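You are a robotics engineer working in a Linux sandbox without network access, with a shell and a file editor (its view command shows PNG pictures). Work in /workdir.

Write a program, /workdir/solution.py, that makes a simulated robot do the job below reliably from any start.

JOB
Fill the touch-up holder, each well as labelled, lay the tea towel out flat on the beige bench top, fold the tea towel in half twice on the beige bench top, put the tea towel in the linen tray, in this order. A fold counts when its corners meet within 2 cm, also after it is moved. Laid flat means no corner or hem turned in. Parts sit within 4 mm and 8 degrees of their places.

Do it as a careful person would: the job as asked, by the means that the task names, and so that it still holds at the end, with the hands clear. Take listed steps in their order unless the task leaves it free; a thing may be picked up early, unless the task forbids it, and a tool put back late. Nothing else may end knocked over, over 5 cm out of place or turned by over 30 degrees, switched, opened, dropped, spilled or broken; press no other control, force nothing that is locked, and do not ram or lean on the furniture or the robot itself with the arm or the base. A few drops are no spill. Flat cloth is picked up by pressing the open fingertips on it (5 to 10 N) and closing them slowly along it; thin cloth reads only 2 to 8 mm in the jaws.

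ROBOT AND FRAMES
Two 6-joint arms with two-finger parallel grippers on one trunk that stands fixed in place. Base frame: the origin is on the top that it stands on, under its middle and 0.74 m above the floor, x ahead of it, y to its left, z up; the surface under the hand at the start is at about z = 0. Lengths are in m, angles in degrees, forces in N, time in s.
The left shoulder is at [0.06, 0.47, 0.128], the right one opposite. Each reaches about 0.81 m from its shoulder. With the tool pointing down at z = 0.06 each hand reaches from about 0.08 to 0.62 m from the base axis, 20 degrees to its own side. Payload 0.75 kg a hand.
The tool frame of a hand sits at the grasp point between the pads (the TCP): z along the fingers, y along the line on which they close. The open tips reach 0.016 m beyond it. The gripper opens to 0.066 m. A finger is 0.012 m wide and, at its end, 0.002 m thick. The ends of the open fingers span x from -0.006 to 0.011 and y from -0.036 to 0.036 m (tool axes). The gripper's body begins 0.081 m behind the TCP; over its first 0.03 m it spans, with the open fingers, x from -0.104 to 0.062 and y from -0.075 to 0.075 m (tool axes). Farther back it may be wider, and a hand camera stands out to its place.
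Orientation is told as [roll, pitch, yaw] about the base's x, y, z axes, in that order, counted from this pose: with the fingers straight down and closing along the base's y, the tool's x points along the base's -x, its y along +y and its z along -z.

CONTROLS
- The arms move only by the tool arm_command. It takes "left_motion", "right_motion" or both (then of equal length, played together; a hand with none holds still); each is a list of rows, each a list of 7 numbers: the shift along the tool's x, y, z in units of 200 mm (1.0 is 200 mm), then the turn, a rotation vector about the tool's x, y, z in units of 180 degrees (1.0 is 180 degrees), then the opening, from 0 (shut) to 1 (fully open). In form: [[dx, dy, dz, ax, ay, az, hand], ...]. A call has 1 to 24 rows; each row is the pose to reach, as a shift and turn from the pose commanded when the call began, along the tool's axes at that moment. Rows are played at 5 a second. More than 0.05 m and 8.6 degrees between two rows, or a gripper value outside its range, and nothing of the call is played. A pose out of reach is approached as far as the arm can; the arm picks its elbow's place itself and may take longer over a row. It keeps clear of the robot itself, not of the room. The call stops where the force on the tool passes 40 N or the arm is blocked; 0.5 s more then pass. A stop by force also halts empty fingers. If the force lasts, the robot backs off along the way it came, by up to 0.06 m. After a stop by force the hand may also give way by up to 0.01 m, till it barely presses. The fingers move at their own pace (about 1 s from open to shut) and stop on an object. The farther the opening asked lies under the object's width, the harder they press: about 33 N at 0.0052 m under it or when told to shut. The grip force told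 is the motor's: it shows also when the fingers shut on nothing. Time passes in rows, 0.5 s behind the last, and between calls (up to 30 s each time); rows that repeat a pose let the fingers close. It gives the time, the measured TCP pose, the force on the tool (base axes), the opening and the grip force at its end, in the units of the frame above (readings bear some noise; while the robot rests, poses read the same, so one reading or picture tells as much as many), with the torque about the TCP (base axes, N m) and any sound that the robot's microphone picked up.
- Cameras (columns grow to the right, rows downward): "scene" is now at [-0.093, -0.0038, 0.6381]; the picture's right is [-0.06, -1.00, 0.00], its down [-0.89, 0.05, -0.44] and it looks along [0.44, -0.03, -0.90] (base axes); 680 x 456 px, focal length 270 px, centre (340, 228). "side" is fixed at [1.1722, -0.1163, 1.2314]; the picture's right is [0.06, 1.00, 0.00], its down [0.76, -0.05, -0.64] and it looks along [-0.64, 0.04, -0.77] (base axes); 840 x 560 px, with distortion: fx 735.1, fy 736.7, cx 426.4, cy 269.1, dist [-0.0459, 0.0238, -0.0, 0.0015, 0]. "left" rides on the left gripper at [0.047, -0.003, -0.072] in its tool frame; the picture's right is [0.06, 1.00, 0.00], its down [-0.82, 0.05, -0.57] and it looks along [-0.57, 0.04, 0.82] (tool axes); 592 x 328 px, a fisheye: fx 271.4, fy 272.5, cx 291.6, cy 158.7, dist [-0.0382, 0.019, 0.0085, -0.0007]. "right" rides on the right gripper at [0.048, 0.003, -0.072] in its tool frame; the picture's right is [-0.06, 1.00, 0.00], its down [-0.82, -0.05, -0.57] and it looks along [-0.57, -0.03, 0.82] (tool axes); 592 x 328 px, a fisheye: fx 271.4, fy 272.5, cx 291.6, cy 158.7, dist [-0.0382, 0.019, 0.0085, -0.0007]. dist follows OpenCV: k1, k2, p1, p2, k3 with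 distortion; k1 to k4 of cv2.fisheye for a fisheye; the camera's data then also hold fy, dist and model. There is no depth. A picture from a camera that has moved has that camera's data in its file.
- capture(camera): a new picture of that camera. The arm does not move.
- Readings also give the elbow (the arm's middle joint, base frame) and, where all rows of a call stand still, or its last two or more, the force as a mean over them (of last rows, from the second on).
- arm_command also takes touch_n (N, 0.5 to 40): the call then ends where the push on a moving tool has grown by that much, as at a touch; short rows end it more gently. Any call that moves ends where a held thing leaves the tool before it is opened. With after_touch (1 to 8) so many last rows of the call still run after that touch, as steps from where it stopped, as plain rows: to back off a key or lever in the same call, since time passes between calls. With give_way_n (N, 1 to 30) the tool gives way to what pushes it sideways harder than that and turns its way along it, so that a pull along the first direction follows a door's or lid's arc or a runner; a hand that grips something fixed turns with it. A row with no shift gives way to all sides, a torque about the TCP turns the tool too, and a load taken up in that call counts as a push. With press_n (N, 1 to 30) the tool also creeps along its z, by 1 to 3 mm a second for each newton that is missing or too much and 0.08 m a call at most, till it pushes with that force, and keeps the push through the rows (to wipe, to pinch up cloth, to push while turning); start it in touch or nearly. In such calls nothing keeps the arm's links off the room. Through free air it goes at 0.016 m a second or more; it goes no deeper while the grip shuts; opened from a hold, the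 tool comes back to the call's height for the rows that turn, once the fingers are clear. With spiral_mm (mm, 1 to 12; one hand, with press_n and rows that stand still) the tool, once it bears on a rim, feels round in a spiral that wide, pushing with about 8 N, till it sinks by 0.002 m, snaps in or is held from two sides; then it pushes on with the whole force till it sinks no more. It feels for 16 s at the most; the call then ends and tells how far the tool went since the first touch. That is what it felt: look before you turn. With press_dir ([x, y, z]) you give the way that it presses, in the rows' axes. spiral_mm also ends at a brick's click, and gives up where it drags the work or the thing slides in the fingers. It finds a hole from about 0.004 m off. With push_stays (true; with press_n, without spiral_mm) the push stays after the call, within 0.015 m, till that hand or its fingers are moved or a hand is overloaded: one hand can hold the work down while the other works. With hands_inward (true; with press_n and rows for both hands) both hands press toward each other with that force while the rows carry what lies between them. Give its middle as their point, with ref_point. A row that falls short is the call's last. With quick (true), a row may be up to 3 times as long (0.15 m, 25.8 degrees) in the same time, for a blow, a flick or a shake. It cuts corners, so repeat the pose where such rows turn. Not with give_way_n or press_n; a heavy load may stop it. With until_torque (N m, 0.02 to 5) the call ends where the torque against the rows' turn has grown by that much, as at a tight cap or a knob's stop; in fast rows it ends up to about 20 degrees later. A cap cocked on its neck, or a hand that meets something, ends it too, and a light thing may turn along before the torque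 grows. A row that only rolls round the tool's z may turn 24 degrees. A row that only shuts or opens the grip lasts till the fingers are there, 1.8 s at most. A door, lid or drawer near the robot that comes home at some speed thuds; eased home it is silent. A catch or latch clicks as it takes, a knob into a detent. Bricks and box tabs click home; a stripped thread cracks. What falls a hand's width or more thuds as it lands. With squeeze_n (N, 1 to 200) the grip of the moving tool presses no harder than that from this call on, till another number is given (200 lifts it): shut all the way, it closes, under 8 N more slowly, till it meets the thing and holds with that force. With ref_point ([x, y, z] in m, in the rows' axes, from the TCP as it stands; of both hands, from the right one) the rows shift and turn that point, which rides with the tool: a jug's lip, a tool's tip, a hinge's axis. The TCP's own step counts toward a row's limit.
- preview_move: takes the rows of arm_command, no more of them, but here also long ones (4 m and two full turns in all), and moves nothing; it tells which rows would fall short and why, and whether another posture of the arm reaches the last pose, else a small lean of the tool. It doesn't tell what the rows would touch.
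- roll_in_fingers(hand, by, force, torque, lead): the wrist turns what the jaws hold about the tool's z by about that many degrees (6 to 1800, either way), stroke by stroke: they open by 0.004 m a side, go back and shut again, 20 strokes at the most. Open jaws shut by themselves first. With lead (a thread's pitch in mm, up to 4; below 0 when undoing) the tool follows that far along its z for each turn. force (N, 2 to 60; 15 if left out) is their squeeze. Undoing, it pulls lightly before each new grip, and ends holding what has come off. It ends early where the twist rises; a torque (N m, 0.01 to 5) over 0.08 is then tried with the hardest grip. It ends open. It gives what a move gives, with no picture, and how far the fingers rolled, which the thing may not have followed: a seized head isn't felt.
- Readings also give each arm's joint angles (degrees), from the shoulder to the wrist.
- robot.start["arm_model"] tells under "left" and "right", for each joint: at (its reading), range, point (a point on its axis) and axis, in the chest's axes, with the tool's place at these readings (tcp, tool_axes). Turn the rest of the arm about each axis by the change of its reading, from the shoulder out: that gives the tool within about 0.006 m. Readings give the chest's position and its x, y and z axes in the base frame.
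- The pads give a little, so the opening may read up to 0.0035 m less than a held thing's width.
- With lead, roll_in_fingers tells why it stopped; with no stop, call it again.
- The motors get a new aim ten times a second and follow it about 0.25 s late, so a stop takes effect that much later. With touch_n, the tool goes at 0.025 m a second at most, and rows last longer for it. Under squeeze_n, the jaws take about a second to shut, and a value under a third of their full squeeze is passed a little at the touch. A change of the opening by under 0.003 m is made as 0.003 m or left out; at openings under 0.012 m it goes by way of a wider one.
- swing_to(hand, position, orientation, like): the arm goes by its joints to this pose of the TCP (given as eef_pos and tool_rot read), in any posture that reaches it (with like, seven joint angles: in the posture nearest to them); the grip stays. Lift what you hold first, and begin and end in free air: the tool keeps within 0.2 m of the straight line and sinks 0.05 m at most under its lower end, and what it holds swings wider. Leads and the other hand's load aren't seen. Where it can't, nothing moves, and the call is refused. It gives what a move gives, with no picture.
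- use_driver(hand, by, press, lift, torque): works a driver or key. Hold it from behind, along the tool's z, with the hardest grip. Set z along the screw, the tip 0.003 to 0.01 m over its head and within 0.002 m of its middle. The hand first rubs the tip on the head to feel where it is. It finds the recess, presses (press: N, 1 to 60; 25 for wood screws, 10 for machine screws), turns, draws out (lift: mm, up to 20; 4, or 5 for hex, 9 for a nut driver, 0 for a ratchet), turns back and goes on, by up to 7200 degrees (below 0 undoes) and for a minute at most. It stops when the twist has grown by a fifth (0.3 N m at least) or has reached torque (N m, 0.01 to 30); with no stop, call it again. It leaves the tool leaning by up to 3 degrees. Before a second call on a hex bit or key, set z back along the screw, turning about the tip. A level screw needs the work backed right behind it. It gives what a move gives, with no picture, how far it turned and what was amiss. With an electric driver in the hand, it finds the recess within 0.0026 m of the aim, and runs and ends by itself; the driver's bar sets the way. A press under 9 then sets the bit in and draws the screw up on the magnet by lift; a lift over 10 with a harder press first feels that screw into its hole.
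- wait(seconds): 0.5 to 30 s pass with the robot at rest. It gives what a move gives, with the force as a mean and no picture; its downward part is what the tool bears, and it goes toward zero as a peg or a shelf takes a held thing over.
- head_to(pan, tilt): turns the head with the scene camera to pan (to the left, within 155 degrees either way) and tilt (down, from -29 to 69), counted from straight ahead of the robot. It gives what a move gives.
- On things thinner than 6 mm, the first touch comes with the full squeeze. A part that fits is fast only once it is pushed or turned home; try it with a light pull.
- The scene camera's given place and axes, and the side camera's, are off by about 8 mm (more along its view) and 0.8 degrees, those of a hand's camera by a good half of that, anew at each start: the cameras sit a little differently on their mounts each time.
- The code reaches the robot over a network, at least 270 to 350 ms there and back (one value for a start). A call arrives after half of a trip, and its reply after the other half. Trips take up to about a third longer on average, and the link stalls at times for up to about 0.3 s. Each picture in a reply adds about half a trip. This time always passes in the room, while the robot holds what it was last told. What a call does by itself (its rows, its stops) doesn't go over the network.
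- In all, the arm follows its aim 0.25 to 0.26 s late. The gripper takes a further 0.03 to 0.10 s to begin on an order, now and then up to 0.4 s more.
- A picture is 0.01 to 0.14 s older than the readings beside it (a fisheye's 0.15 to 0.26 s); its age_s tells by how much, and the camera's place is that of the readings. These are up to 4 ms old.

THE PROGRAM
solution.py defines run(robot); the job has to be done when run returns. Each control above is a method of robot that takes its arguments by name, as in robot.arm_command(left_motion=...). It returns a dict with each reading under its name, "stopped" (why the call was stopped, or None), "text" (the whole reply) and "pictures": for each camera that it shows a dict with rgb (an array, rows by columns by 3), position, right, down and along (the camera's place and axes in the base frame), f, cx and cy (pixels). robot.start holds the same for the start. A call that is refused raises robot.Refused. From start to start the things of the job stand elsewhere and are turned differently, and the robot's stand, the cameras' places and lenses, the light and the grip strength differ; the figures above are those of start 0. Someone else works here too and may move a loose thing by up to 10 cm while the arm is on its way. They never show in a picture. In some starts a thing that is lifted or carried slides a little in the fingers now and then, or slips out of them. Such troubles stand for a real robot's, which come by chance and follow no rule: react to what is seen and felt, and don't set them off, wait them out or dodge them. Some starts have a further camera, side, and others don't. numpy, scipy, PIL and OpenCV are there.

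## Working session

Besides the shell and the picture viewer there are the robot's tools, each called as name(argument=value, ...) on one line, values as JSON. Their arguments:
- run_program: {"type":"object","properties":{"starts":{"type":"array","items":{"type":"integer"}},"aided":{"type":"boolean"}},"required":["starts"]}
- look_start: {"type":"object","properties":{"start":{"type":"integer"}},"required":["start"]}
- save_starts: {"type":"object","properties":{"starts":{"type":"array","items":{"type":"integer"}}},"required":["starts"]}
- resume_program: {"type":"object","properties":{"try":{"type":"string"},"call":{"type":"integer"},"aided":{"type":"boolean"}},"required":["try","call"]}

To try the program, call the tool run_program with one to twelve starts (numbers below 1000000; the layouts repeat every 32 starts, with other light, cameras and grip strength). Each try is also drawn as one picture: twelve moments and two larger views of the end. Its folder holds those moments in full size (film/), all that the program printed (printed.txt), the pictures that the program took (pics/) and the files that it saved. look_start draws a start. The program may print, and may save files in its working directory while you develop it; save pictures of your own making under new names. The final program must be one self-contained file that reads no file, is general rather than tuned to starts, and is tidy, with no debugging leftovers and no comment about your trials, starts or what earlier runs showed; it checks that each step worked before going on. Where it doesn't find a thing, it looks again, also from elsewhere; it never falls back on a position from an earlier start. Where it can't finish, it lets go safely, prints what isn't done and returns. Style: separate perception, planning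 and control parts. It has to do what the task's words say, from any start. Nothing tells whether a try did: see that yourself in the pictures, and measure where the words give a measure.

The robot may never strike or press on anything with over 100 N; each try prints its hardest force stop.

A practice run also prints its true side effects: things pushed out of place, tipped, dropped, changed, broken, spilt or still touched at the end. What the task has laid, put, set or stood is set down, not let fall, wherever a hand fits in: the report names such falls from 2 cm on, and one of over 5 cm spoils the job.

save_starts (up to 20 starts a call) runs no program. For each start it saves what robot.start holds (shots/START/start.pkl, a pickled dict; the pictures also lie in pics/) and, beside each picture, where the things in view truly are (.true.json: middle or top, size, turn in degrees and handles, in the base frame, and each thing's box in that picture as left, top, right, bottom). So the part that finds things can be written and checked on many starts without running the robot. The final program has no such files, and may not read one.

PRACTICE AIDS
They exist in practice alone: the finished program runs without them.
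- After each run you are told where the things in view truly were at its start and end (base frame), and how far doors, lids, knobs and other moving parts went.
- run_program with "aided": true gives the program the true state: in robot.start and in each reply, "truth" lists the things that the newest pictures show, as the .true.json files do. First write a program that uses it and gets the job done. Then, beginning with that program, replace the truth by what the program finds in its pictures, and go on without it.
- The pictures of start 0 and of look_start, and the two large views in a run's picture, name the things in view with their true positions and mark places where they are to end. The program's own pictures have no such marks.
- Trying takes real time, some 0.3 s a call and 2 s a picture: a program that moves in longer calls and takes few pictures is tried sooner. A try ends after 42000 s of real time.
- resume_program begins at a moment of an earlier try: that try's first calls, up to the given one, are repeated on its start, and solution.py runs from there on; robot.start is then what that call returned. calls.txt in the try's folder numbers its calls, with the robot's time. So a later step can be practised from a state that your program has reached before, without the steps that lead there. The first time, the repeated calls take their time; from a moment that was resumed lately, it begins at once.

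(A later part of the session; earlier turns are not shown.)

```bash
cd /workdir && cat src/31_plan_towel.py src/41_control_cloth.py
```

```text
# ======================================================================================
# Planning: where the hands go with the towel
# ======================================================================================

Hand = namedtuple("Hand", "kinematics pose")
LEAST_ROOM = 0.008
HOVER = 0.035


class Room(Obstacles):
    """The filled holder, the tray and the robot's stand; lane is the y of the free way between holder and tray."""

    def __init__(self, arms, holder, tray):
        super().__init__(arms, holder, {kind: seat_in(holder, kind) for kind in KINDS})
        self.tray = tray
        self.holder_edge = holder_parts(holder)[0][:, 1].min()
        self.lane = (self.holder_edge + tray_parts(tray)[0][:, 1].max()) / 2 - 0.005

    def clearance(self, points):
        local = (points - self.tray.p) @ self.tray.R
        from_rim = np.abs((np.abs(local[:, :2]) - TRAY_HALF).max(axis=1)) - 0.002
        from_tray = np.hypot(np.maximum(from_rim, 0), np.maximum(local[:, 2] - TRAY_HEIGHT, 0))
        return min(super().clearance(points), from_tray.min())

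    def in_tray(self, points, inset=0.0):
        local = (at(points, 0.0) - self.tray.p) @ self.tray.R
        return (np.abs(local[..., :2]) < TRAY_HALF - inset).all(axis=-1)

    def for_hand(self, kinematics, pose, gap):
        """The clearance of a hand from the obstacles, of its body from the bench and of its arm from the post."""
        return min(self.clearance(placed(pose, hand_skin(round(gap, 3)))),
                   placed(pose, np.vstack(hand_parts()))[:, 2].min(),
                   length(link_points(kinematics, pose)[:, :2]).min() - POST_RADIUS - 0.05)

    def for_route(self, kinematics, route, gap=0.0, margin=0.05):
        """The least clearance along a route; below zero where the arm cannot follow it."""
        if any(kinematics.margin(pose) < margin for pose in route):
            return -1.0
        if np.abs(np.diff([kinematics.inverse(pose)[5] for pose in route])).max(initial=0.0) > np.pi:
            return -1.0
        return min(self.for_hand(kinematics, pose, gap) for pose in route)


def link_points(kinematics, pose):
    elbow, wrist, _ = kinematics.links(kinematics.inverse(pose))
    return np.vstack([np.linspace(kinematics.shoulder, elbow, 6), np.linspace(elbow, wrist, 7)])


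@functools.lru_cache(maxsize=1)
def hand_tree():
    return cKDTree(hand_skin(0.04))


def apart(a, b):
    """How far two hands and their arms are from each other, up to a few centimetres."""
    def from_hand(points, hand, reach):
        return min(hand_tree().query((points - hand.pose.p) @ hand.pose.R, distance_upper_bound=reach)[0].min(), reach)

    links_a, links_b = link_points(*a), link_points(*b)
    return min(from_hand(placed(a.pose, hand_skin(0.04)[::3]), b, 0.06),
               from_hand(links_a, b, 0.11) - 0.05, from_hand(links_b, a, 0.11) - 0.05,
               length(links_a[:, None] - links_b).min() - 0.10)


def reaching(kinematics, tip, R):
    """The pose with the fingertips at a point, leaning outward from orientation R as little as the reach allows."""
    axis = at(-left_of(direction(kinematics.azimuth(tip))), 0.0)
    poses = [tool_at(tip, R)]
    for lean in np.arange(0.03, 1.9, 0.03):
        if kinematics.margin(poses[-1]) > 0.13:
            return poses[-1]
        poses.append(tool_at(tip, turn(axis * lean) @ R))
    return max(poses, key=kinematics.margin)


def in_steps(poses, step=0.04):
    """The way from the first pose through the others, in short steps."""
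    steps = []
    for a, b in zip(poses, poses[1:]):
        count = int(max(length(b.p - a.p) / step, length(turn_between(a.R, b.R)) / 0.25)) + 1
        steps += [blend(a, b, t) for t in np.arange(1, count + 1) / count]
    return steps


def plan_transfer(room, hand, goal, gap, other):
    """A route for an empty hand over the cloth and the obstacles, clear of the other hand."""
    kinematics, start = hand

    def lifted(pose, height):
        return reaching(kinematics, at(tip_of(pose), max(height, tip_of(pose)[2])), pose.R)

    def over(height, detour):
        top, end = lifted(start, height), lifted(moved(goal, at(unit(goal.p - other.pose.p) * detour, 0.0)), height)
        first, last = kinematics.inverse(top), kinematics.inverse(end)
        return [kinematics.forward(joints) for joints in np.linspace(first, last, 9)] + [blend(end, goal, 0.5), goal]

    def clearance(route):
        return min(0.035, *(room.for_hand(kinematics, pose, gap) for pose in route[1:-2]),
                   *(apart(Hand(kinematics, pose), other) + 0.01 for pose in route[1:]))

    if length((goal.p - start.p)[:2]) < 0.06 and length(turn_between(start.R, goal.R)) < 0.5:
        return [raised(start, max(start.p[2], min(goal.p[2], start.p[2] + 0.03))), goal]
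    best = None
    for height, detour in itertools.product((0.11, 0.15, 0.20), (0.0, 0.04, 0.08)):
        route = over(height, detour)
        free = clearance(route)
        if best is None or free > best[0] + 0.003:
            best = (free, route)
        if free >= 0.035:
            break
    if best[0] < 0.02: log('   tight transfer %.3f' % best[0])  # dev
    return best[1]


def pinch_poses(kinematics, room, spot, across, gap, slack=0):
    """Poses with both fingertips at the height of a spot, closing along a direction give or take some degrees.

    They come with their costs, the cheapest first.
    """
    azimuth = kinematics.azimuth(spot)
    options = []
    for skew, flip, lean in itertools.product(range(-slack, slack + 1, 15), (-90, 90), range(-35, 36, 5)):
        yaw = heading(across) + np.radians(skew + flip)
        cost = np.radians(1.5 * abs(skew) + abs(lean)) + 0.05 * abs(wrap(yaw - azimuth))
        options.append((cost, tool_at(spot, pointing_down(yaw, np.radians(lean)))))
    for cost, pose in sorted(options, key=lambda option: option[0]):
        if room.for_route(kinematics, [pose, moved(pose, 0.06 * UP)], gap, margin=0.11) > LEAST_ROOM:
            yield cost, pose


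def plan_pinch(kinematics, room, spot, across, gap, slack=0, other=None):
    """The best pose for a pinch, or None."""
    poses = (pose for _, pose in pinch_poses(kinematics, room, spot, across, gap, slack))
    return next((pose for pose in poses if other is None or apart(Hand(kinematics, pose), other) > 0.015), None)


def plan_look(kinematics, room, point, yaw, distance):
    """A pose from which the hand camera sees a point from above, at about this yaw or half a turn from it; or None."""
    azimuth = kinematics.azimuth(point)
    yaws = sorted((yaw, yaw + np.pi), key=lambda each: abs(wrap(each - azimuth)) - 0.9 * (each == yaw))
    poses = (looking_at(point, pointing_down(each, lean, azimuth), distance)
             for each in yaws for lean in np.arange(0.0, 1.1, 0.04))
    return next((pose for pose in poses if room.for_route(kinematics, [pose], FULL_GAP, margin=0.08) > 0.02), None)


def holding_route(hand, tips, turned=0.0):
    """Upright poses that take the fingertips through some points while the hand's yaw changes by an angle."""
    kinematics, start = hand
    corners = np.vstack([tip_of(start), tips])
    points = np.vstack([np.linspace(a, b, 4)[1:] for a, b in zip(corners, corners[1:])])
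    first, last = kinematics.azimuth(corners[0]), kinematics.azimuth(corners[-1])
    roll = wrap(yaw_of(start.R) - first)
    rolls = np.linspace(roll, np.clip(roll + turned - wrap(last - first), -2.6, 2.6), len(points) + 1)[1:]
    return [reaching(kinematics, point, pointing_down(kinematics.azimuth(point) + roll))
            for point, roll in zip(points, rolls)]


def pair_routes(hands, middles, shares=None, span=None):
    """Routes for the left and the right hand on which their middle goes through some points.

    By the given share of the way at each point, the line between them is turned to run along y.
    """
    line = tip_of(hands[0].pose) - tip_of(hands[1].pose)
    turned = 0.0 if shares is None else wrap(np.pi / 2 - heading(line))
    shares = np.zeros(len(middles)) if shares is None else np.array(shares)
    halves = at(direction(heading(line) + turned * shares) * (span or length(line[:2])) / 2, 0.0)
    return [holding_route(hand, np.array(middles) + side * halves, turned) for hand, side in zip(hands, (1, -1))]


def plan_hem_lift(room, hands, way):
    """Routes that raise a held hem to where it hangs free, ready to be laid out toward +x (way 1) or -x (way -1)."""
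    middle = (tip_of(hands[0].pose) + tip_of(hands[1].pose))[:2] / 2
    shares, heights = np.array([0.15, 0.4, 0.8, 1.0]), np.array([0.08, 0.17, 0.28, 0.33])
    options = []
    for x in (0.125, 0.145, 0.17) if way > 0 else (0.49, 0.47, 0.44):
        middles = at(middle + shares[:, None] * ([x, room.lane] - middle), heights)
        options.append(pair_routes(hands, middles, [0.1, 0.4, 0.9, 1.0]))
        if all(room.for_route(hand.kinematics, route[-3:]) > 0.02 for hand, route in zip(hands, options[-1])):
            break
    return options[-1]


def plan_lay(hands, end_x, top):
    """Poses for two hands that lay hanging cloth out from a height.

    They sink slowly at first, so that its lower corners slide on the bench and are not turned under.
    """
    start = np.mean([tip_of(hand.pose) for hand in hands], axis=0)
    shares, heights = np.array([(0.0, 1.0), (0.36, 0.76), (0.64, 0.57), (0.83, 0.38), (0.95, 0.21), (1.0, 0.145)]).T
    middles = at(start[:2] + shares[:, None] * [end_x - start[0], 0.0], heights * top)
    return [route[2::3] for route in pair_routes(hands, middles)]


Fold = namedtuple("Fold", "hang inset gap press least_gap tilts")
FIRST_FOLD = Fold(hang=0.130, inset=0.014, gap=0.042, press=6, least_gap=0.001, tilts=[(14, 45), (24, 45)])
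SECOND_FOLD = Fold(hang=0.200, inset=0.012, gap=0.048, press=8, least_gap=0.0032, tilts=[(30, 30), (38, 30), (46, 30)])
FoldPlan = namedtuple("FoldPlan", "ends pinches base lift lay")


def edge_frame(xy, z, way, tilt=0.0):
    """The frame of a held edge that travels along a way, with the hands leaning ahead of it."""
    return Pose(at(xy, z), about_z(heading(way)) @ about_y(tilt))


def fold_frames(fold, end, first_tilt, last_tilt):
    """Frames for a fold's edge from where the cloth hangs free to where it lies, after being drawn toward -x."""
    way, hang = np.array([-1.0, 0.0]), fold.hang
    course = [(hang + 0.11, hang + 0.018, 0.0), (hang + 0.07, hang - 0.008, 0.0), (hang - 0.02, hang - 0.045, 0.3),
              (0.04, 0.038, 1.0), (0.012, 0.017, 1.0), (0.0, 0.011, 1.0)]
    return [edge_frame(end - before * way, z, way, np.radians(first_tilt + share * (last_tilt - first_tilt)))
            for before, z, share in course]


def fold_ends(room, fold):
    """Places where a fold's edge may be laid down: in the lane if it is long, or else between the two arms."""
    if fold is FIRST_FOLD:
        nearest = 0.21 + 0.5 * max(-0.07 - room.lane, 0.0)
        return box((nearest, nearest + 0.025), (room.lane, room.lane + 0.015))
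    return box((0.178, 0.163), min(-0.01, room.holder_edge - 0.135) + np.array([0.0, 0.015]))


def plan_fold(arms, room, fold, ends):
    """How both hands pinch a fold's line near its ends (left, right), lift it and lay it down; None if they cannot."""
    line, middle = unit(ends[0] - ends[1]), ends.mean(axis=0)
    base = edge_frame(middle, 0.001, left_of(line))
    options = [list(pinch_poses(kinematics, room, at(end - side * fold.inset * line, 0.001), left_of(line), fold.gap))
               for kinematics, end, side in zip(arms, ends, (1, -1))]
    for tilts, end in itertools.product(fold.tilts, fold_ends(room, fold)):
        lay = fold_frames(fold, end, *tilts)
        hanging = moved(lay[0], 0.012 * UP)
        free = Pose(np.array([middle[0], (middle[1] + end[1]) / 2, hanging.p[2]]), blend(base, hanging, 0.3).R)
        lift = [raised(base, 0.03), free, hanging]
        frames = [base] + in_steps([base] + lift + lay, 0.08)
        routes = []
        for kinematics, poses in zip(arms, options):
            own = ((cost, [compose(frame, relative(base, pose)) for frame in frames]) for cost, pose in poses)
            routes.append([(cost, route) for cost, route in own if room.for_route(kinematics, route) > LEAST_ROOM])
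        for (_, left), (_, right) in sorted(itertools.product(*routes), key=lambda pair: pair[0][0] + pair[1][0]):
            if all(apart(Hand(arms[0], a), Hand(arms[1], b)) > 0.02 for a, b in zip(left, right)):
                log('   fold plan', tilts, end, [np.degrees([np.arccos(-g.R[2, 2]), yaw_of(g.R)]).round() for g in (left[0], right[0])], 'room', [round(room.for_route(k, r), 3) for k, r in zip(arms, (left, right))], 'margin', [round(min(map(k.margin, r)), 2) for k, r in zip(arms, (left, right))])  # dev
                return FoldPlan(ends, (left[0], right[0]), base, in_steps(lift), in_steps(lay))
    return None


def place_for_second_fold(room):
    """Where the once-folded towel lies best: along x, and far enough from the holder for the left hand to lean."""
    return flat_pose((0.31, min(-0.02, room.holder_edge - 0.21)), np.pi)


def plan_slide(kinematics, now, goal, contact):
    """Poses for shut fingers that rest on a point of a flat piece and take it along from one pose to another."""
    frames = [now] + in_steps([now, goal], 0.05)
    points = [placed(frame, at(contact * (1 + 0.02 * i / len(frames)), 0.003)) for i, frame in enumerate(frames)]
    turned = np.linspace(0, turn_between(now.R, goal.R)[2], len(frames))
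    first, last = kinematics.azimuth(points[0]), kinematics.azimuth(points[-1])
    yaw = first + wrap(last - first - turned[-1]) / 2
    return [reaching(kinematics, point, pointing_down(yaw + angle)) for point, angle in zip(points, turned)]


SCOOP_GAP = 0.04
SCOOP_TILT = np.radians(45)
Scoop = namedtuple("Scoop", "before under shut")


def plan_scoop(kinematics, room, nose, outward):
    """How the lower finger slides on the bench under a fold's edge and the upper one shuts on it; or None."""
    yaw = min((heading(outward) + side * np.pi / 2 for side in (-1, 1)),
              key=lambda yaw: abs(wrap(yaw - kinematics.azimuth(nose))))
    R = pointing_down(yaw, SCOOP_TILT, heading(-outward))
    to_lower_tip = -np.sign(R[2, 1]) * R[:, 1] * SCOOP_GAP / 2
    before, under = (tool_at(at(nose + ahead * outward, 0.0) - to_lower_tip, R) for ahead in (0.02, -0.022))
    fits = room.for_route(kinematics, [moved(before, 0.06 * UP), before, under], SCOOP_GAP, margin=0.1) > 0.012
    return Scoop(before, under, moved(under, to_lower_tip)) if fits else None


def plan_carry(hand, tray, outward):
    """Routes that lift a scooped packet, take it beyond the tray's far rim, and lay it in over that rim."""
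    kinematics, start = hand
    nose, hang, way = tip_of(start)[:2], SECOND_FOLD.hang, -tray.R[:2, 0]
    hold = relative(edge_frame(nose, tip_of(start)[2], outward, SCOOP_TILT), start)
    rim = tray.p[:2] - TRAY_HALF[0] * way

    def pose(xy, z, way):
        poses = [compose(edge_frame(xy, z, way, tilt), hold) for tilt in np.radians(np.arange(22, 61, 4))]
        return next((pose for pose in poses if kinematics.margin(moved(pose, 0.02 * UP)) > 0.1), poses[-1])

    high = hang + 0.075
    lift = [moved(start, 0.025 * UP)] + [pose(nose - back * outward, z, outward)
                                         for back, z in ((0.03, 0.12), (0.09, hang), (0.11, high))]
    course = [(-0.045, hang + 0.012), (0.02, hang + 0.012), (0.055, hang - 0.003), (0.085, hang - 0.038),
              (0.107, hang - 0.072), (0.14, hang - 0.095), (0.2, 0.056), (TRAY_HALF[0] + 0.088, 0.022)]
    return lift, pose(rim - 0.045 * way, high, way), [pose(rim + inside * way, z, way) for inside, z in course]


# ======================================================================================
# Control: touching, pinching and laying cloth
# ======================================================================================

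EMPTY_GAP = 0.0009


class ClothHands:
    """The moves of the two hands on cloth."""

    def __init__(self, rig):
        self.rig, self.room = rig, None

    @staticmethod
    def hand(arm):
        return Hand(arm.kinematics, arm.aim)

    def both(self):
        return [self.hand(arm) for arm in self.rig.arms]

    def go_to(self, arm, goal, gap):
        route = plan_transfer(self.room, self.hand(arm), goal, max(gap, arm.gap), self.hand(self.rig.other(arm)))
        stopped = self.rig.move(arm, *route, gap=gap, rest=2)
        self.rig.regain_command(arm)
        if stopped:
            raise Trouble(f"the {arm.side} arm was stopped on its way")

    def park(self, *arms):
        for arm in sorted(arms, key=lambda arm: arm.kinematics.mirror * arm.tip[1]):
            goal = parking_pose(arm.kinematics)
            if length(arm.aim.p - goal.p) > 0.03:
                self.go_to(arm, goal, FULL_GAP)

    def rise(self, arms, height):
        self.rig.travel({arm: [moved(arm.aim, height * UP)] for arm in arms}, speed=0.1, rest=1)
        for arm in arms:
            self.rig.regain_command(arm)

    # Taking hold

    def touch(self, arm, goal):
        """Comes down from over the goal till the fingertips bear."""
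        self.rig.home_in(arm, moved(goal, 0.018 * UP), speed=0.05)
        self.rig.home_in(arm, moved(goal, -0.012 * UP), touch_n=5)

    def touch_exactly(self, arm, goal):
        """Touches down, and again while the fingers are off the goal along the line on which they close."""
        across, shift = goal.R[:, 1], np.zeros(3)
        for attempt in range(4):
            self.touch(arm, moved(goal, shift))
            miss = (arm.tip - tip_of(goal)) @ across
            log('   touch', arm.side, 'miss %.1f' % (miss * 1000), ((arm.tip - tip_of(goal)) * 1000).round(1))  # dev
            if abs(miss) < 0.0018 + 0.0005 * attempt or attempt == 3:
                return
            shift -= 0.8 * miss * across
            self.rise([arm], HOVER)

    def press(self, arm, force, tilt=0.0):
        """Presses the fingertips down, after tilting the line between them by an angle; the push stays."""
        goal = pivoted(arm.command, tip_of(arm.command), np.append(np.zeros(3), tilt * self.tilt_axis(arm.command)))
        self.rig.play({arm: [goal] * 3}, {arm: [arm.told_gap] * 3}, press_n=force, press_dir=arm.down, push_stays=True)

    @staticmethod
    def tilt_axis(pose):
        return unit(np.cross(pose.R[:, 1], UP))

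    def level(self, arm, force):
        """Presses, and tilts the hand till both fingertips bear about alike."""
        step, limits, nudge = 0.0, {}, np.radians(0.35)
        hist = []  # dev
        for attempt in range(7):
            self.press(arm, force, step)
            tilt = np.arcsin(arm.pose.R[2, 1])
            lopsided = -(arm.torque @ self.tilt_axis(arm.pose)) / max(arm.force[2], 3.0) / (arm.gap / 2)
            hist.append('%.2f/%.2f/%.0f' % (np.degrees(tilt), lopsided, arm.force[2]))  # dev
            side, step = np.sign(lopsided), 0.0
            if abs(lopsided) < 0.5:
                if arm.force[2] <= 0.5 * force:
                    continue
                if abs(tilt) < 0.02:
                    break
            limits[side] = tilt
            if len(limits) == 2:
                step = -side * np.clip(np.ptp(list(limits.values())) / 2, 0.002, 0.008)
            else:
                step = -side * max(tilt * side + 0.5 * nudge, nudge * (1 + 0.5 * attempt))
        log('   level', arm.side, *hist, 'at', arm.tip)  # dev

    def shut(self, arms, force):
        """Closes the fingers slowly along the cloth while they press on it."""
        for _ in range(5):
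            rows = max(1, int(max(arm.gap for arm in arms) / 0.004))
            way = dict(press_dir=arms[0].down) if len(arms) == 1 else {}
            if not self.rig.grip(arms, 0.0, rows=rows, press_n=force, **way):
                return

    def spread(self, arms, gap, force):
        """Opens the fingers while they press on the cloth, which smooths it between them."""
        way = dict(press_dir=arms[0].down) if len(arms) == 1 else {}
        self.rig.grip(arms, gap, rows=9, press_n=force, **way)

    # Moving with the cloth

    def check_hold(self, arms):
        if any(arm.gap < EMPTY_GAP for arm in arms):
            raise Trouble("the towel slipped out of the fingers")

    def carry(self, routes, speed, rest=0):
        """Takes holding hands along their routes."""
        stopped = self.rig.travel(routes, speed=speed, rest=rest)
        self.check_hold(routes)
        if stopped:
            raise Trouble("an arm was stopped with the towel")

    def carry_pair(self, routes, speed, rest=0):
        self.carry(dict(zip(self.rig.arms, routes)), speed, rest)

    def lay(self, routes):
        """Takes holding hands through their poses one by one, making up for how far they sag."""
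        for poses in zip(*routes.values()):
            sags = [np.clip(arm.aim.p[2] - arm.pose.p[2], -0.005, 0.035) for arm in routes]
            self.carry({arm: [moved(pose, sag * UP)] for arm, pose, sag in zip(routes, poses, sags)}, speed=0.08)
            log('     lay', *[(arm.tip * 1000).round() for arm in routes], 'want z %.0f' % (tip_of(poses[0])[2] * 1000), *[arm.gap for arm in routes])  # dev

    def pull_taut(self, step, longest, ease=0.002):
        """Draws the holding hands apart till the cloth holds them back, and eases off; returns their span."""
        left, right = self.rig.arms
        lags = []
        spans = []  # dev
        while length(left.tip - right.tip) < longest and len(lags) < 25:
            outward = at(unit((left.tip - right.tip)[:2]), 0.0)
            self.carry_pair([[moved(left.aim, step * outward)], [moved(right.aim, -step * outward)]], 0.03, rest=1)
            lags.append((left.command.p - left.read.p - right.command.p + right.read.p) @ outward)
            spans.append(length(left.tip - right.tip))  # dev
            if len(lags) > 2 and lags[-1] - min(lags[1:][-5:]) > 0.9 * step:
                self.carry_pair([[moved(left.aim, -ease * outward)], [moved(right.aim, ease * outward)]], 0.03)
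                break
        log('   pull', np.round(spans, 3), np.round(lags, 4) * 1000, left.gap, right.gap)  # dev
        return length(left.tip - right.tip)

    def slide(self, routes, force):
        """Sets shut fingers on the cloth at the start of their routes and drags it along."""
        for arm, route in routes.items():
            self.go_to(arm, moved(route[0], HOVER * UP), 0.0)
        for arm, route in routes.items():
            self.touch(arm, route[0])
        misses = {arm: arm.tip - tip_of(route[0]) for arm, route in routes.items()}
        for poses in list(zip(*routes.values()))[1:]:
            steps = {arm: [moved(pose, at(misses[arm], arm.tip[2] - tip_of(pose)[2]))] for arm, pose in zip(routes, poses)}
            if self.rig.travel(steps, speed=0.06, press_n=force):
                raise Trouble("an arm was stopped while it slid the towel")
        self.rise(list(routes), 0.04)

    def scoop(self, arm, scoop):
        """Slides the lower finger under a fold's edge and shuts the upper one onto it."""
        self.go_to(arm, moved(scoop.before, HOVER * UP), SCOOP_GAP)
        self.touch(arm, scoop.before)
        self.rig.grip([arm], SCOOP_GAP, rows=3, press_n=2, press_dir=arm.down)
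        shares = np.arange(1, 9) / 8
        ahead = at(scoop.under.p - arm.pose.p, 0.0)
        self.rig.play({arm: [moved(arm.command, share * ahead) for share in shares]}, {arm: [SCOOP_GAP] * 8},
                      press_n=2, press_dir=arm.down)
        log('   under', ((arm.pose.p - scoop.under.p) * 1000).round(1))  # dev
        self.rig.play({arm: [moved(arm.command, share * (scoop.shut.p - scoop.under.p)) for share in shares]},
                      {arm: SCOOP_GAP * (1 - shares)})
        self.rig.grip([arm], 0.0, rows=3)

    # Letting go

    def let_go(self, arms):
        self.rig.grip(arms, 0.05, rows=4)
        self.rise(arms, 0.08)

    def slip_off(self, arm, aside=0.0):
        """Lets go of a fold's edge that lies on the bench, and draws the fingers out of it."""
        self.rig.regain_command(arm)
        self.rig.move(arm, moved(arm.aim, 0.012 * UP), speed=0.01, gap=0.04)
        self.rig.move(arm, moved(arm.aim, aside - 0.04 * arm.aim.R[:, 2]), speed=0.04, rest=1)

    def give_up_hold(self):
        """Lowers whatever the hands still hold onto the lane, and lets go."""
        shut = [arm for arm in self.rig.arms if arm.told_gap == 0]
        routes = {}
        for arm in shut:
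            if arm.tip[2] > 0.06 and arm.gap > EMPTY_GAP:
                self.rig.regain_command(arm)
                lane = self.room.lane
                place = np.clip(arm.tip[:2], [0.2, lane - 0.2], [0.4, lane + 0.18])
                routes[arm] = holding_route(self.hand(arm), [at(place, max(0.7 * arm.tip[2], 0.06)), at(place, 0.05)])
        if routes:
            self.rig.travel(routes, speed=0.12)
        if shut:
            self.rig.travel({arm: [moved(arm.aim, 0.012 * UP)] for arm in shut}, speed=0.01, gap=0.04)
        self.rise([arm for arm in self.rig.arms if arm.tip[2] < 0.08] or shut or self.rig.arms[:1], 0.05)
```

```bash
cd /workdir && cat src/00_head.py src/23_see_towel.py src/40_control.py src/50_setup.py
```

```text
"""Fill the touch-up holder, lay the tea towel flat, fold it twice and put it in the linen tray.

The file has five parts: geometry, perception, planning, control and the job itself.
Lengths are in metres and angles in radians unless a name or a call says degrees.
"""
import contextlib
import copy
import functools
import itertools
from collections import defaultdict, namedtuple

import cv2
import numpy as np
from scipy import ndimage
from scipy.optimize import least_squares
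from scipy.spatial import cKDTree
from scipy.spatial.transform import Rotation
import os, pickle, sys, time  # dev
np.set_printoptions(suppress=True, precision=4, linewidth=200)  # dev
DEV = dict(n=0, t=0.0, f=None, calls=0, robot=None)  # dev
def log(*a):  # dev
    if DEV['f'] is None: DEV['f'] = open('log.txt', 'a') if DEV['robot'] else sys.stdout  # dev
    print('[%d %.0f]' % (DEV['calls'], DEV['t']), *a, file=DEV['f'], flush=True)  # dev
def dump(name, obj):  # dev
    if DEV['robot']: pickle.dump(obj, open('d%04d_%s.pkl' % (DEV['calls'], name), 'wb'))  # dev
def show(name, rgb):  # dev
    if DEV['robot']: cv2.imwrite('v%04d_%s.jpg' % (DEV['calls'], name), np.ascontiguousarray(rgb[..., ::-1]))  # dev
def show_edges(name, view):  # dev
    im = np.where(view.blocked[..., None] > 0, view.rgb // 2 + np.uint8([40, 0, 0]), view.rgb).astype(np.uint8)  # dev
    im = cv2.resize(im, None, fx=2, fy=2, interpolation=cv2.INTER_CUBIC)  # dev
    for (u, v), ok in zip(*DEV['edges']): cv2.circle(im, (int((u * 2 + .5) * 8), int((v * 2 + .5) * 8)), 8, (0, 255, 0) if ok else (255, 0, 0), -1, shift=3)  # dev
    show(name, im); return im  # dev
def view_state(v): return {k: (tuple(x) if isinstance(x, Pose) else x) for k, x in vars(v).items() if k != 'colour'}  # dev


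# ======================================================================================
# Perception: the towel and the tray
# ======================================================================================

TOWEL_SIZE = np.array([0.435, 0.295])
PLAID_PITCH = 0.040
TRAY_HALF = np.array([0.1485, 0.1185])
TRAY_HEIGHT = 0.030
TRAY_FLOOR = 0.004
SHARP_CORNER, BLUNT_CORNER = np.radians([100, 120])
CORNER_SHARES = ((1, 1), (-1, 1), (-1, -1), (1, -1))

Tip = namedtuple("Tip", "p inward angle")


class Slab(namedtuple("Slab", "centre along size shortfall")):
    """The rectangle round a piece of cloth; shortfall is the farthest that the cloth stays inside its border."""

    def place(self, along, across):
        """The point at these shares, from -1 to 1, of the half length and the half width."""
        return self.centre + (along * self.size[0] * self.along + across * self.size[1] * left_of(self.along)) / 2

    def corners(self):
        return np.array([self.place(*shares) for shares in CORNER_SHARES])

    def facing(self, way):
        """The same slab with its long axis pointing to the side of a direction."""
        return self._replace(along=self.along * np.copysign(1.0, self.along @ way))

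    def pose(self):
        return flat_pose(self.centre, heading(self.along))


class Cloth:
    """The towel as seen from straight above; each place is taken from the nearest camera that sees it."""

    def __init__(self, views, chart, z=0.003):
        self.chart = chart
        self.colours = np.zeros(chart.shape + (3,), np.float32)
        nearest = np.full(chart.shape, np.inf)
        for view in views:
            colours, seen = chart.draw(view, view.colour, z)
            distance = np.where(seen, length(chart.places - view.pose.p[:2]), np.inf)
            self.colours[distance < nearest] = colours[distance < nearest]
            nearest = np.minimum(nearest, distance)
        self.seen = np.isfinite(nearest)
        blue, _ = blue_tint(self.colours)
        near_blue = ndimage.distance_transform_edt(blue < 0.04) * chart.cell < 0.008
        labels, _ = ndimage.label(ndimage.binary_opening((blue > -0.07) & near_blue & self.seen))
        blue_areas = np.bincount(labels[blue > 0.04], minlength=labels.max() + 1) * chart.cell ** 2
        self.mask = ndimage.binary_fill_holes((labels > 0) & (blue_areas[labels] > 0.0006))
        self.points = chart.places[self.mask]
        self.area = len(self.points) * chart.cell ** 2
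        DEV['cloth'] = self  # dev

    def tip_near(self, place, outward, reach=0.05):
        """The point of cloth that sticks out most near a place, or None if there is no cloth."""
        radius = 0.035
        points = self.points[length(self.points - place) < reach + radius]
        if (length(points - place) < reach).sum() < 20:
            return None
        for _ in range(4):
            near = points[length(points - place) < reach]
            ahead = near @ outward
            tip = near[ahead > ahead.max() - 0.001].mean(axis=0)
            behind = points[length(points - tip) < radius]
            outward = unit(tip - behind.mean(axis=0))
        return Tip(tip, -outward, 2 * len(behind) * (self.chart.cell / radius) ** 2)

    def corner_near(self, place, inward):
        """A corner by the sharp edge of its blue, with its angle just behind the tip; None if there is no cloth."""
        cell, depth = self.chart.cell, 0.01
        bridged = ndimage.distance_transform_edt(blue_tint(self.colours)[0] < 0.04) * cell < 0.006
        tight = self.mask & ndimage.binary_fill_holes(ndimage.distance_transform_edt(bridged) * cell > 0.0055)
        points = self.chart.places[tight & (length(self.chart.places - place) < 0.08)]
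        if len(points) < 200:
            return None
        behind = points @ inward - (points @ inward).min()
        angle = 2 * np.arctan((behind < depth).sum() * (cell / depth) ** 2)
        return Tip(points[behind < 0.0015].mean(axis=0), inward, angle)

    def tips(self):
        """The corners of the outline."""
        cells = int(0.03 / self.chart.cell)
        disc = (length(np.stack(np.indices((2 * cells + 1,) * 2), axis=-1) - cells) <= cells).astype(np.float32)
        share = cv2.filter2D((self.mask | ~self.seen).astype(np.float32), -1, disc / disc.sum())
        share[~self.mask] = 1.0
        tips = []
        for place in self.chart.places[(share == ndimage.minimum_filter(share, 2 * cells + 1)) & (share < 0.42)]:
            around = self.points[length(self.points - place) < 0.03].mean(axis=0)
            tip = self.tip_near(place, unit(place - around), 0.02)
            if tip and all(length(tip.p - other.p) > 0.02 for other in tips):
                tips.append(tip)
        return tips

    def distance_to(self, places):
        """How far places are from the cloth; nil where they are hidden."""
        return self.chart.read(ndimage.distance_transform_edt(self.seen & ~self.mask) * self.chart.cell, places)

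    def slab(self):
        centre, size, degrees = cv2.minAreaRect(self.points.astype(np.float32))
        along = direction(np.radians(degrees + 90 * (size[1] > size[0])))
        slab = Slab(np.array(centre), along, np.sort(size)[::-1], 0.0)
        corners = slab.corners()
        border = np.linspace(corners, np.roll(corners, 1, axis=0), 40)
        return slab._replace(shortfall=self.distance_to(border).max())

    def line_at_hem(self, place, inward):
        """Where the plaid's white line that runs inward from near a place meets the hem; None if none shows."""
        offsets = np.arange(-PLAID_PITCH / 2, PLAID_PITCH / 2, 0.0005)
        depths = np.arange(0.008, 0.07, 0.002)
        inner = ndimage.binary_erosion(self.mask, iterations=int(0.003 / self.chart.cell))
        redness = self.colours[..., 0] / np.maximum(self.colours[..., 2], 1.0)
        best = (0.12, None, None)
        for slant in np.radians(np.arange(-8, 9, 2)):
            way = direction(heading(inward) + slant)
            places = place + offsets[:, None, None] * left_of(way) + depths[:, None] * way
            valid = self.chart.read(inner, places) > 0.99
            count = valid.sum(axis=1)
            profile = (self.chart.read(redness, places) * valid).sum(axis=1) / np.maximum(count, 1)
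            if (count > 8).mean() > 0.6:
                rise = ndimage.gaussian_filter1d(np.where(count > 8, profile - np.median(profile[count > 8]), 0.0), 4)
                if rise.max() > best[0]:
                    best = (rise.max(), place + offsets[rise.argmax()] * left_of(way), way)
        _, start, way = best
        if start is None:
            return None
        line = start + np.arange(-0.03, 0.03, 0.0005)[:, None] * way
        covered = self.chart.read(self.mask, line) > 0.5
        return line[covered.argmax()] if covered.any() and not covered[0] else None


Hem = namedtuple("Hem", "fault left right way")


def hem_between(left, right, middle, fault=0.0):
    """A long hem; way is 1 if it lies beyond the cloth's middle, and -1 if it lies before it."""
    blunt = sum(abs(tip.angle - SHARP_CORNER) for tip in (left, right))
    fault += max(TOWEL_SIZE[0] - length(left.p - right.p), 0.0) + 0.03 * blunt
    return Hem(fault, left, right, int(np.copysign(1, (middle - right.p) @ left_of(left.p - right.p))))


def long_hems(cloth):
    """The pairs of tips that look like the ends of a long hem."""
    hems = []
    for left, right in itertools.combinations(sorted(cloth.tips(), key=lambda tip: -tip.p[1]), 2):
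        span, hem = length(left.p - right.p), unit(left.p - right.p)
        aside = (cloth.points - right.p) @ left_of(hem)
        outside = (aside * np.sign(aside.mean()) < -0.025).mean()
        if 0.35 < span < TOWEL_SIZE[0] + 0.025 and hem[1] > 0.45 and outside < 0.2 and cloth.area > 0.08:
            hems.append(hem_between(left, right, cloth.points.mean(axis=0), 0.2 * outside))
    return hems


def lies_flat(tips):
    """Whether these four corners are sharp and as far apart as the towel is long and wide."""
    places = np.array([tip.p for tip in tips])
    short = np.tile(TOWEL_SIZE, 2) - length(places - np.roll(places, -1, axis=0))
    log('  short', (short * 1000).round(), 'angles', np.degrees([c.angle for c in tips]).round())  # dev
    return (np.abs(short) < [0.026, 0.020] * 2).all() and max(tip.angle for tip in tips) < BLUNT_CORNER


def hanging_length(cloth, eye, hand):
    """How far the towel hangs down from a hand, by the nearest point of its outline as drawn on the bench."""
    nearest = cloth.points[:, 0].min(initial=cloth.chart.places[..., 0].max())
    lowest = eye[2] * (1 - (hand[0] - 0.01 - eye[0]) / (nearest - eye[0]))
    return np.clip(hand[2] - lowest, 0.25, 0.5)


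def tray_parts(tray):
    sides = np.array([-1, 1])
    return [placed(tray, box(TRAY_HALF[0] * sides, TRAY_HALF[1] * sides, (0.0, TRAY_HEIGHT)))]


def search_tray(view, bench, centre, reach, yaws, cell):
    """The tray's pose within reach of a place, by its pale inside and its bright rim, and how well they show."""
    stamp = Chart.around((0, 0), 0.21, cell)
    chart = Chart.around(centre, reach + 0.21, cell)
    colours, seen = chart.draw(view, view.colour, TRAY_HEIGHT)
    blue, _ = blue_tint(colours)
    light = np.log(colours.sum(axis=-1) + 30)
    over_bench = view.on_level(view.project(at(chart.places, TRAY_HEIGHT)), 0.0)[..., 0] < bench[0] - 0.01
    seen = ndimage.binary_erosion(seen, iterations=3) & (blue < 0.0)
    pale = np.clip((blue + 0.105) / 0.02, -1, 1) * (seen & over_bench)
    bright = np.clip((light - ndimage.gaussian_filter(light, 0.004 / cell)) / 0.04, -1, 1) * seen
    best = (-np.inf, None)
    for yaw in yaws:
        out = (np.abs(stamp.places @ about_z(yaw)[:2, :2]) - TRAY_HALF).max(axis=-1)
        zones = [(pale, (out < -0.004) & (out > -0.04), 0.25), (pale, (out > 0.004) & (out < 0.035), -0.25),
                 (bright, np.abs(out) <= max(cell / 2, 0.001), 0.5)]
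        score = sum(weight * cv2.matchTemplate(feature.astype(np.float32), (zone / zone.sum()).astype(np.float32),
                                               cv2.TM_CCORR) for feature, zone, weight in zones)
        index = np.unravel_index(score.argmax(), score.shape)
        if score[index] > best[0]:
            best = (score[index], flat_pose(chart.low + cell * np.array(index) - stamp.low, yaw))
    return best[1], best[0]


def find_tray(view, bench, centre=(0.38, -0.46), reach=0.2):
    """The tray's pose, with its long side about along x, or None."""
    rough, _ = search_tray(view, bench, centre, reach, np.radians(np.arange(-24, 25, 4)), 0.004)
    yaws = heading(rough.R[:, 0]) + np.radians(np.arange(-3, 3.1, 1))
    tray, score = search_tray(view, bench, rough.p, 0.016, yaws, 0.002)
    log('  tray', tray.p, '%.1f %.2f' % (np.degrees(heading(tray.R[:, 0])), score))  # dev
    return tray if score > 0.25 else None
def draw_cloth(cloth, tips=(), slab=None, marks=(), size=360):  # dev
    im = np.clip(cloth.colours, 0, 255).astype(np.uint8).copy(); im[cloth.mask ^ ndimage.binary_erosion(cloth.mask)] = (255, 0, 0)  # dev
    P = lambda p: tuple(int(round(x)) for x in ((np.asarray(p)[:2] - cloth.chart.low) / cloth.chart.cell)[::-1])  # dev
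    for t in tips: cv2.line(im, P(t.p), P(t.p + 0.03 * t.inward), (0, 255, 0), 1)  # dev
    if slab is not None: cv2.polylines(im, [np.array([P(c) for c in slab.corners()])], True, (255, 255, 0), 1)  # dev
    for m in marks: cv2.circle(im, P(m), 3, (255, 0, 255), 1)  # dev
    return im[::-1, ::-1]  # dev


# ======================================================================================
# Control: moving the arms and taking pictures
# ======================================================================================

ROW_TIME = 0.2
MAX_ROWS = 24
MAX_STEP = 0.045
MAX_TURN = np.radians(8.0)


class Trouble(Exception):
    """A step could not be done."""


class Arm:
    """One arm's latest readings and the pose that it was last told to take."""

    def __init__(self, side, reply):
        self.side = side
        self.kinematics = Kinematics(side)
        self.note(reply)
        self.command, self.command_known = self.read, False
        self.told_gap = min(self.gap, FULL_GAP)
        self.mount = None

    def note(self, reply):
        def reading(name):
            return np.array(reply[self.side + "_" + name], float)

        R = Rotation.from_euler("xyz", reading("tool_rot"), degrees=True).as_matrix() @ FINGERS_DOWN
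        self.read = Pose(reading("eef_pos"), R)
        self.angles = reading("joint angles")
        self.joints = self.kinematics.from_readings(self.angles)
        self.gap = float(reading("finger_gap"))
        self.force, self.torque = reading("contact_force"), reading("ft_torque")

    @property
    def pose(self):
        """Where the tool truly is."""
        return self.kinematics.true_pose(self.read, self.joints)

    @property
    def aim(self):
        """Where the tool would truly be if it followed its command exactly."""
        return self.kinematics.true_pose(self.command, self.kinematics.inverse(self.command))

    @property
    def tip(self):
        return tip_of(self.pose)

    @property
    def down(self):
        """The way down in the axes of the next call's rows."""
        return (-UP @ self.command.R).tolist()

    def parts(self):
        return arm_parts(self.kinematics, self.joints + self.kinematics.joint_errors, self.gap)

    def rows(self, poses, gaps):
        steps = [relative(self.command, pose) for pose in poses]
        return [[*(step.p / 0.2).tolist(), *(Rotation.from_matrix(step.R).as_rotvec() / np.pi).tolist(),
                 float(np.clip(gap / FULL_GAP, 0, 1))] for step, gap in zip(steps, gaps)]


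def timed(routes, speed):
    """Poses, one a row, along routes of equally many corners that are to be travelled together."""
    def rows_needed(a, b):
        return max(length(b.p - a.p) / min(speed * ROW_TIME, MAX_STEP), length(turn_between(a.R, b.R)) / MAX_TURN)

    needs = np.max([[rows_needed(a, b) for a, b in zip(route, route[1:])] for route in routes], axis=0)
    reached = np.append(0.0, np.cumsum(needs + 1e-6))
    count = int(np.ceil(reached[-1]))
    places = np.interp(np.arange(1, count + 1) / count * reached[-1], reached, np.arange(len(reached)))
    legs = np.minimum(places.astype(int), len(needs) - 1)
    return [[blend(route[leg], route[leg + 1], place - leg) for leg, place in zip(legs, places)] for route in routes]


class Rig:
    """The robot's controls, in true poses."""

    def __init__(self, robot):
        self.robot = robot
        self.left, self.right = self.arms = [Arm(side, robot.start) for side in ("left", "right")]
        self.head_camera = None
        self.bench_colours = defaultdict(list)
        DEV['robot'] = robot; DEV['rig'] = self  # dev

    def call(self, control, **arguments):
        DEV['calls'] += 1  # dev
        try:
            reply = getattr(self.robot, control)(**arguments)
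        except self.robot.Refused as refusal:
            log('   REFUSED', control, refusal)  # dev
            raise Trouble(f"the robot refused a call: {refusal}") from None
        if "left_eef_pos" in reply:
            for arm in self.arms:
                arm.note(reply)
        DEV['t'] = reply.get('t', DEV['t']); DEV['reply'] = reply  # dev
        if reply.get('truth'): DEV.setdefault('truth', {}).update({t['name']: t for t in reply['truth']})  # dev
        if reply['stopped']: log('   stopped:', reply['stopped'])  # dev
        return reply

    def play(self, tracks, gaps, **options):
        """Plays each arm's poses (as read) with its openings; returns why it stopped early, if it did."""
        count = len(next(iter(tracks.values())))
        size = int(np.ceil(count / np.ceil(count / MAX_ROWS)))
        for first in range(0, count, size):
            part = slice(first, first + size)
            motions = {arm.side + "_motion": arm.rows(poses[part], gaps[arm][part]) for arm, poses in tracks.items()}
            reply = self.call("arm_command", **motions, **options)
            stopped = reply["stopped"] or next((key for key in reply if "out of reach" in key), None)
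            if stopped and not reply["stopped"]: log('   SHORT', stopped, reply[stopped])  # dev
            for arm, poses in tracks.items():
                arm.command, arm.told_gap = poses[part][-1], gaps[arm][part][-1]
                if stopped or "press_n" in options:
                    arm.command, arm.command_known = arm.read, False
            if stopped:
                return stopped
        return None

    def travel(self, routes, speed=0.22, gap=None, rest=0, **options):
        """Takes each arm through its true poses; rest rows at the end stand still."""
        tracks = timed([[arm.command] + [arm.kinematics.read_pose(pose) for pose in route]
                        for arm, route in routes.items()], speed)
        tracks = {arm: track + track[-1:] * rest for arm, track in zip(routes, tracks)}
        gaps = {arm: [arm.told_gap if gap is None else gap] * len(track) for arm, track in tracks.items()}
        return self.play(tracks, gaps, **options)

    def move(self, arm, *route, **options):
        return self.travel({arm: route}, **options)

    def shift(self, arm, offset, **options):
        """Moves the command by an offset in base axes."""
        aim = arm.aim
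        return self.move(arm, Pose(aim.p + offset, aim.R), **options)

    def home_in(self, arm, goal, **options):
        """Moves so that the tool itself comes to the goal, if it trails its command as it does now."""
        aim, pose = arm.aim, arm.pose
        return self.move(arm, Pose(goal.p + aim.p - pose.p, aim.R @ pose.R.T @ goal.R), **options)

    def grip(self, arms, gap, rows=1, **options):
        """Takes the fingers to a gap, evenly over some rows."""
        gaps = {arm: np.linspace(min(arm.gap, FULL_GAP), gap, rows + 1)[1:] for arm in arms}
        return self.play({arm: [arm.command] * rows for arm in arms}, gaps, **options)

    def swing(self, arm, pose):
        """Goes to a nearby pose by the joints, which also makes the command known again."""
        read = arm.kinematics.read_pose(pose)
        orientation = Rotation.from_matrix(read.R @ FINGERS_DOWN).as_euler("xyz", degrees=True)
        stopped = self.call("swing_to", hand=arm.side, position=read.p.tolist(), orientation=orientation.tolist(),
                            like=arm.angles.tolist())["stopped"]
        arm.command, arm.command_known = (arm.read, False) if stopped else (read, True)
        return stopped

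    def regain_command(self, arm):
        if not arm.command_known:
            with contextlib.suppress(Trouble):
                self.swing(arm, arm.aim)

    def capture(self, camera):
        return View(self.call("capture", camera=camera)["pictures"][camera])

    def _balanced(self, view, camera, bare_bench):
        """Sets a view's colours by the bench in it if that lies bare, or else by the camera's earlier pictures."""
        earlier = self.bench_colours[camera]
        bench = bench_colour_in(view) if bare_bench or not earlier else None
        if bench is None:
            bench = np.median(earlier or [BENCH_COLOUR], axis=0)
        else:
            earlier.append(bench)
        balance(view, bench)
        DEV['view'] = view  # dev
        return view

    def look(self, arm, bare_bench=True):
        """A picture from an arm's hand camera, with the robot's own parts marked as in the way."""
        view = self.capture(arm.side)
        view.pose = compose(arm.pose, arm.mount or relative(arm.read, view.given))
        block(view, [placed(arm.pose, part) for part in finger_parts(arm.gap)], margin=4)
        block(view, self.other(arm).parts())
        return self._balanced(view, arm.side, bare_bench)

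    def overview(self, bare_bench=True):
        """A picture from the head camera, with the arms marked as in the way."""
        view = self.capture("scene")
        view.pose = self.head_camera or view.given
        block(view, self.left.parts() + self.right.parts())
        return self._balanced(view, "scene", bare_bench)

    def other(self, arm):
        return self.right if arm is self.left else self.left


# ======================================================================================
# The job: getting the cameras and the arms to agree
# ======================================================================================

HEAD_TILT_DEGREES = 62.0


def park(rig, *arms):
    """Raises the hands and takes them to the sides, out of the head camera's way."""
    def route(arm):
        start = raised(arm.aim, max(arm.aim.p[2], SAFE_HEIGHT + 0.01))
        return [start] + arc(arm.kinematics, start, parking_pose(arm.kinematics))

    rig.travel({arm: route(arm) for arm in arms})
    for arm in arms:
        rig.regain_command(arm)


def measure_mount(rig, arm):
    view = rig.capture(arm.side)
    arm.mount = find_camera_mount(view, relative(arm.read, view.given), arm.gap)
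    return arm.mount is not None


def calibrate(rig, holder):
    """Learns the errors of both arms from pictures of the holder; returns the holder's pose."""
    sightings = []
    for arm in rig.arms:
        poses = calibration_poses(arm.kinematics, at(holder.p, HOLDER_TOP), 7)
        for y in (0.2, 0.3, 0.1):
            rig.move(arm, Pose(np.array([0.28, -y * arm.kinematics.mirror, SAFE_HEIGHT]), pointing_down(0.0)),
                     gap=FULL_GAP)
            if measure_mount(rig, arm):
                break
        else:
            raise Trouble(f"the {arm.side} camera does not show the fingertips")
        mount = arm.mount
        for pose in poses:
            rig.move(arm, pose, rest=1)
            view = rig.look(arm)
            yaws = heading(holder.R[:, 0]) + np.radians(np.arange(-9, 10, 3))
            rough, score = search_holder(view, holder.p, 0.08, yaws, 0.003)
            log('sighting', arm.side, arm.pose.p, (rough.p - holder.p) * 1000, score)  # dev
            camera = camera_against_holder(view, rough, [0.01] * 3 + [0.05] * 3, (7, 5, 3, 2, 1.5))
            show_edges('cal', view)  # dev
            if camera is not None:
                sightings.append(Sighting(arm.kinematics, arm.read, arm.joints, mount, camera))
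                holder, solved = solve_calibration(sightings, holder)
                for each in rig.arms:
                    if each.kinematics in solved:
                        each.kinematics.joint_errors, each.mount = solved[each.kinematics]
        log(arm.side, 'joint errors', np.degrees(arm.kinematics.joint_errors), 'mount', arm.mount.p, 'holder', holder.p, np.degrees(heading(holder.R[:, 0])))  # dev
        park(rig, arm)
    return holder


def line_up_head(rig, view, seen, holder):
    """Corrects the head camera's pose so that it sees the holder where the hands found it."""
    camera = camera_against_holder(view, seen, [0.004, 0.004, 0.012] + [0.012] * 3, (2, 1.5, 1))
    if camera is not None:
        view.pose = rig.head_camera = compose(holder, camera)


def find_holder(rig):
    """A picture of the head camera that shows the holder, and the holder's pose in it."""
    for pan in (0.0, 12.0, -8.0):
        rig.call("head_to", pan=pan, tilt=HEAD_TILT_DEGREES)
        view = rig.overview()
        holder = holder_in_overview(view)
        if holder is not None:
            return view, holder
    raise Trouble("the holder was not found")


def set_up(rig):
    """Calibrates on the holder, anew if that is moved meanwhile; returns its pose and the bench's edges."""
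    for arm in rig.arms:
        rig.regain_command(arm)
    park(rig, *rig.arms)
    _, before = find_holder(rig)
    for _ in range(3):
        holder = calibrate(rig, before)
        view, after = find_holder(rig)
        if length(after.p - before.p) < 0.004 and length(turn_between(after.R, before.R)) < 0.03:
            line_up_head(rig, view, after, holder)
            return holder, find_bench(view)
        before = after
    raise Trouble("the holder does not stay in its place")
```

```bash
cd /workdir && cat exp/r1.py exp/r2.py dev/t45.py build.py dev/lg.sh; cat dev/mm.py | head -40
```

```text
exec(open('/workdir/exp/resume.py').read())
def resume(robot,cal,folds=0):
    rig=Rig(robot); holder,bench=load_cal(rig,cal); save_cal(rig,holder,bench)
    for a in rig.arms: a.told_gap=FULL_GAP if a.gap>0.02 else 0.0; rig.regain_command(a)
    rig.overview()
    stock=Stock([a.kinematics for a in rig.arms],holder,bench); stock.seated=set(KINDS)
    job=TowelJob(rig,stock); job.folds=folds
    return rig,job
exec(open('/workdir/exp/r1.py').read())
def run(robot):
    rig,job=resume(robot,'/workdir/runs/016_start0/cal.pkl'); job.STEPS=8
    try: job.run()
    except Trouble as t: print('END',t)
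from harness import *
KL,KR=Kinematics('left'),Kinematics('right'); Ks=[KL,KR]
for cx,cy in itertools.product((0.26,0.21),(-0.02,-0.07,-0.12)):
    room=Room(Ks,flat_pose((cx+0.215,cy+0.34)),flat_pose((cx+0.15,cy-0.395))); lane=room.lane
    res=[]
    for x,dy,ang in ((0.25,0,0),(0.24,-0.02,3),(0.24,0.02,-3),(0.375,0,0),(0.385,0.02,3),(0.385,-0.02,-3)):
        u=direction(np.pi/2+np.radians(ang)); c=np.array([x,lane+dy])
        res.append(plan_fold(Ks,room,FIRST_FOLD,np.array([c+0.2175*u,c-0.2175*u])) is not None)
    pin=[]
    for x,w in ((0.10,-1),(0.53,1)):
        for k,s in zip(Ks,(1,-1)):
            inw=unit(np.array([-w,-s])); p=plan_pinch(k,room,at(np.array([x,lane+s*0.2175])+0.035*inw,0.),inw,0.05,30); pin.append(None if p is None else round(np.degrees(np.arccos(-p.R[2,2]))))
    lay=[]
    for x0,x1,half,top,yaws in ((0.125,0.475,.18,.262,(-45,45)),(0.49,0.14,.18,.262,(45,-45)),(0.49,0.165,.235,.24,(0,0))):
        hs=[Hand(k,reaching(k,np.array([x0,lane+s*half,0.3]),pointing_down(np.radians(y)))) for k,s,y in zip(Ks,(1,-1),yaws)]
        lay.append([round(room.for_route(k,r),3) for k,r in zip(Ks,plan_lay(hs,x1,top))])
    print('RES',cx,cy,res,pin,lay)
import sys,glob,re
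mode=sys.argv[1] if len(sys.argv)>1 else 'dev'
txt=''.join(open(f).read() for f in sorted(glob.glob('/workdir/src/*.py')))
if mode=='release':
    txt=''.join(l for l in txt.splitlines(True) if not l.rstrip().endswith('# dev'))
    open('/workdir/solution.py','w').write(txt)
else:
    open('/workdir/dev/sol.py','w').write(txt)
    if mode!='lib':
        if len(sys.argv)>2: txt+='\n\n'+open(sys.argv[2]).read()
        open('/workdir/solution.py','w').write(txt)
compile(txt,'solution.py','exec')
print('built',mode,len(txt.splitlines()),'lines')
#!/bin/bash
cd /workdir; d=$(ls -d runs/* | tail -1); echo $d; grep -v "stopped in row\|pinch plan" $d/log.txt | cut -c1-${1:-250}; tail -5 $d/printed.txt | cut -c1-300
import sys,glob,cv2,numpy as np
sys.path.insert(0,'/workdir/dev')
from util import montage
# usage: mm.py run cols cellwidth [filters]   (filter 'a-b' = call range)
run=sys.argv[1]; runs=sorted(glob.glob('/workdir/runs/*'))
d=runs[-1] if run=='last' else [r for r in runs if r.split('/')[-1].startswith(run)][0]
W=int(sys.argv[3]); ims=[]; fl=[a for a in sys.argv[4:] if not a[0].isdigit()]; rg=[tuple(map(int,a.split('-'))) for a in sys.argv[4:] if a[0].isdigit()]
for f in sorted(glob.glob(d+'/v*.jpg')):
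    n=f.split('/')[-1]
    if fl and not any(k in n for k in fl): continue
    if rg and not any(a<=int(n[1:5])<=b for a,b in rg): continue
    im=cv2.imread(f)
    if 'survey' in n or 'trail' in n and 'side' not in n or 'diagonal' in n: im=im[:, 100:500]
    if 'side' in n: im=np.clip(im*1.3,0,255).astype(np.uint8)
    s=W/im.shape[1]; s=min(s,0.85*W/im.shape[0]); im=cv2.resize(im,None,fx=s,fy=s,interpolation=cv2.INTER_AREA if s<1 else cv2.INTER_CUBIC)
    cv2.putText(im,n[1:-4],(3,14),0,0.45,(0,255,255),1); ims.append(im)
print(len(ims)); montage(ims,int(sys.argv[2]),bgr=True)
```

```bash
cd /workdir && python3 build.py dev exp/r2.py
```

```text
built dev 2893 lines
```

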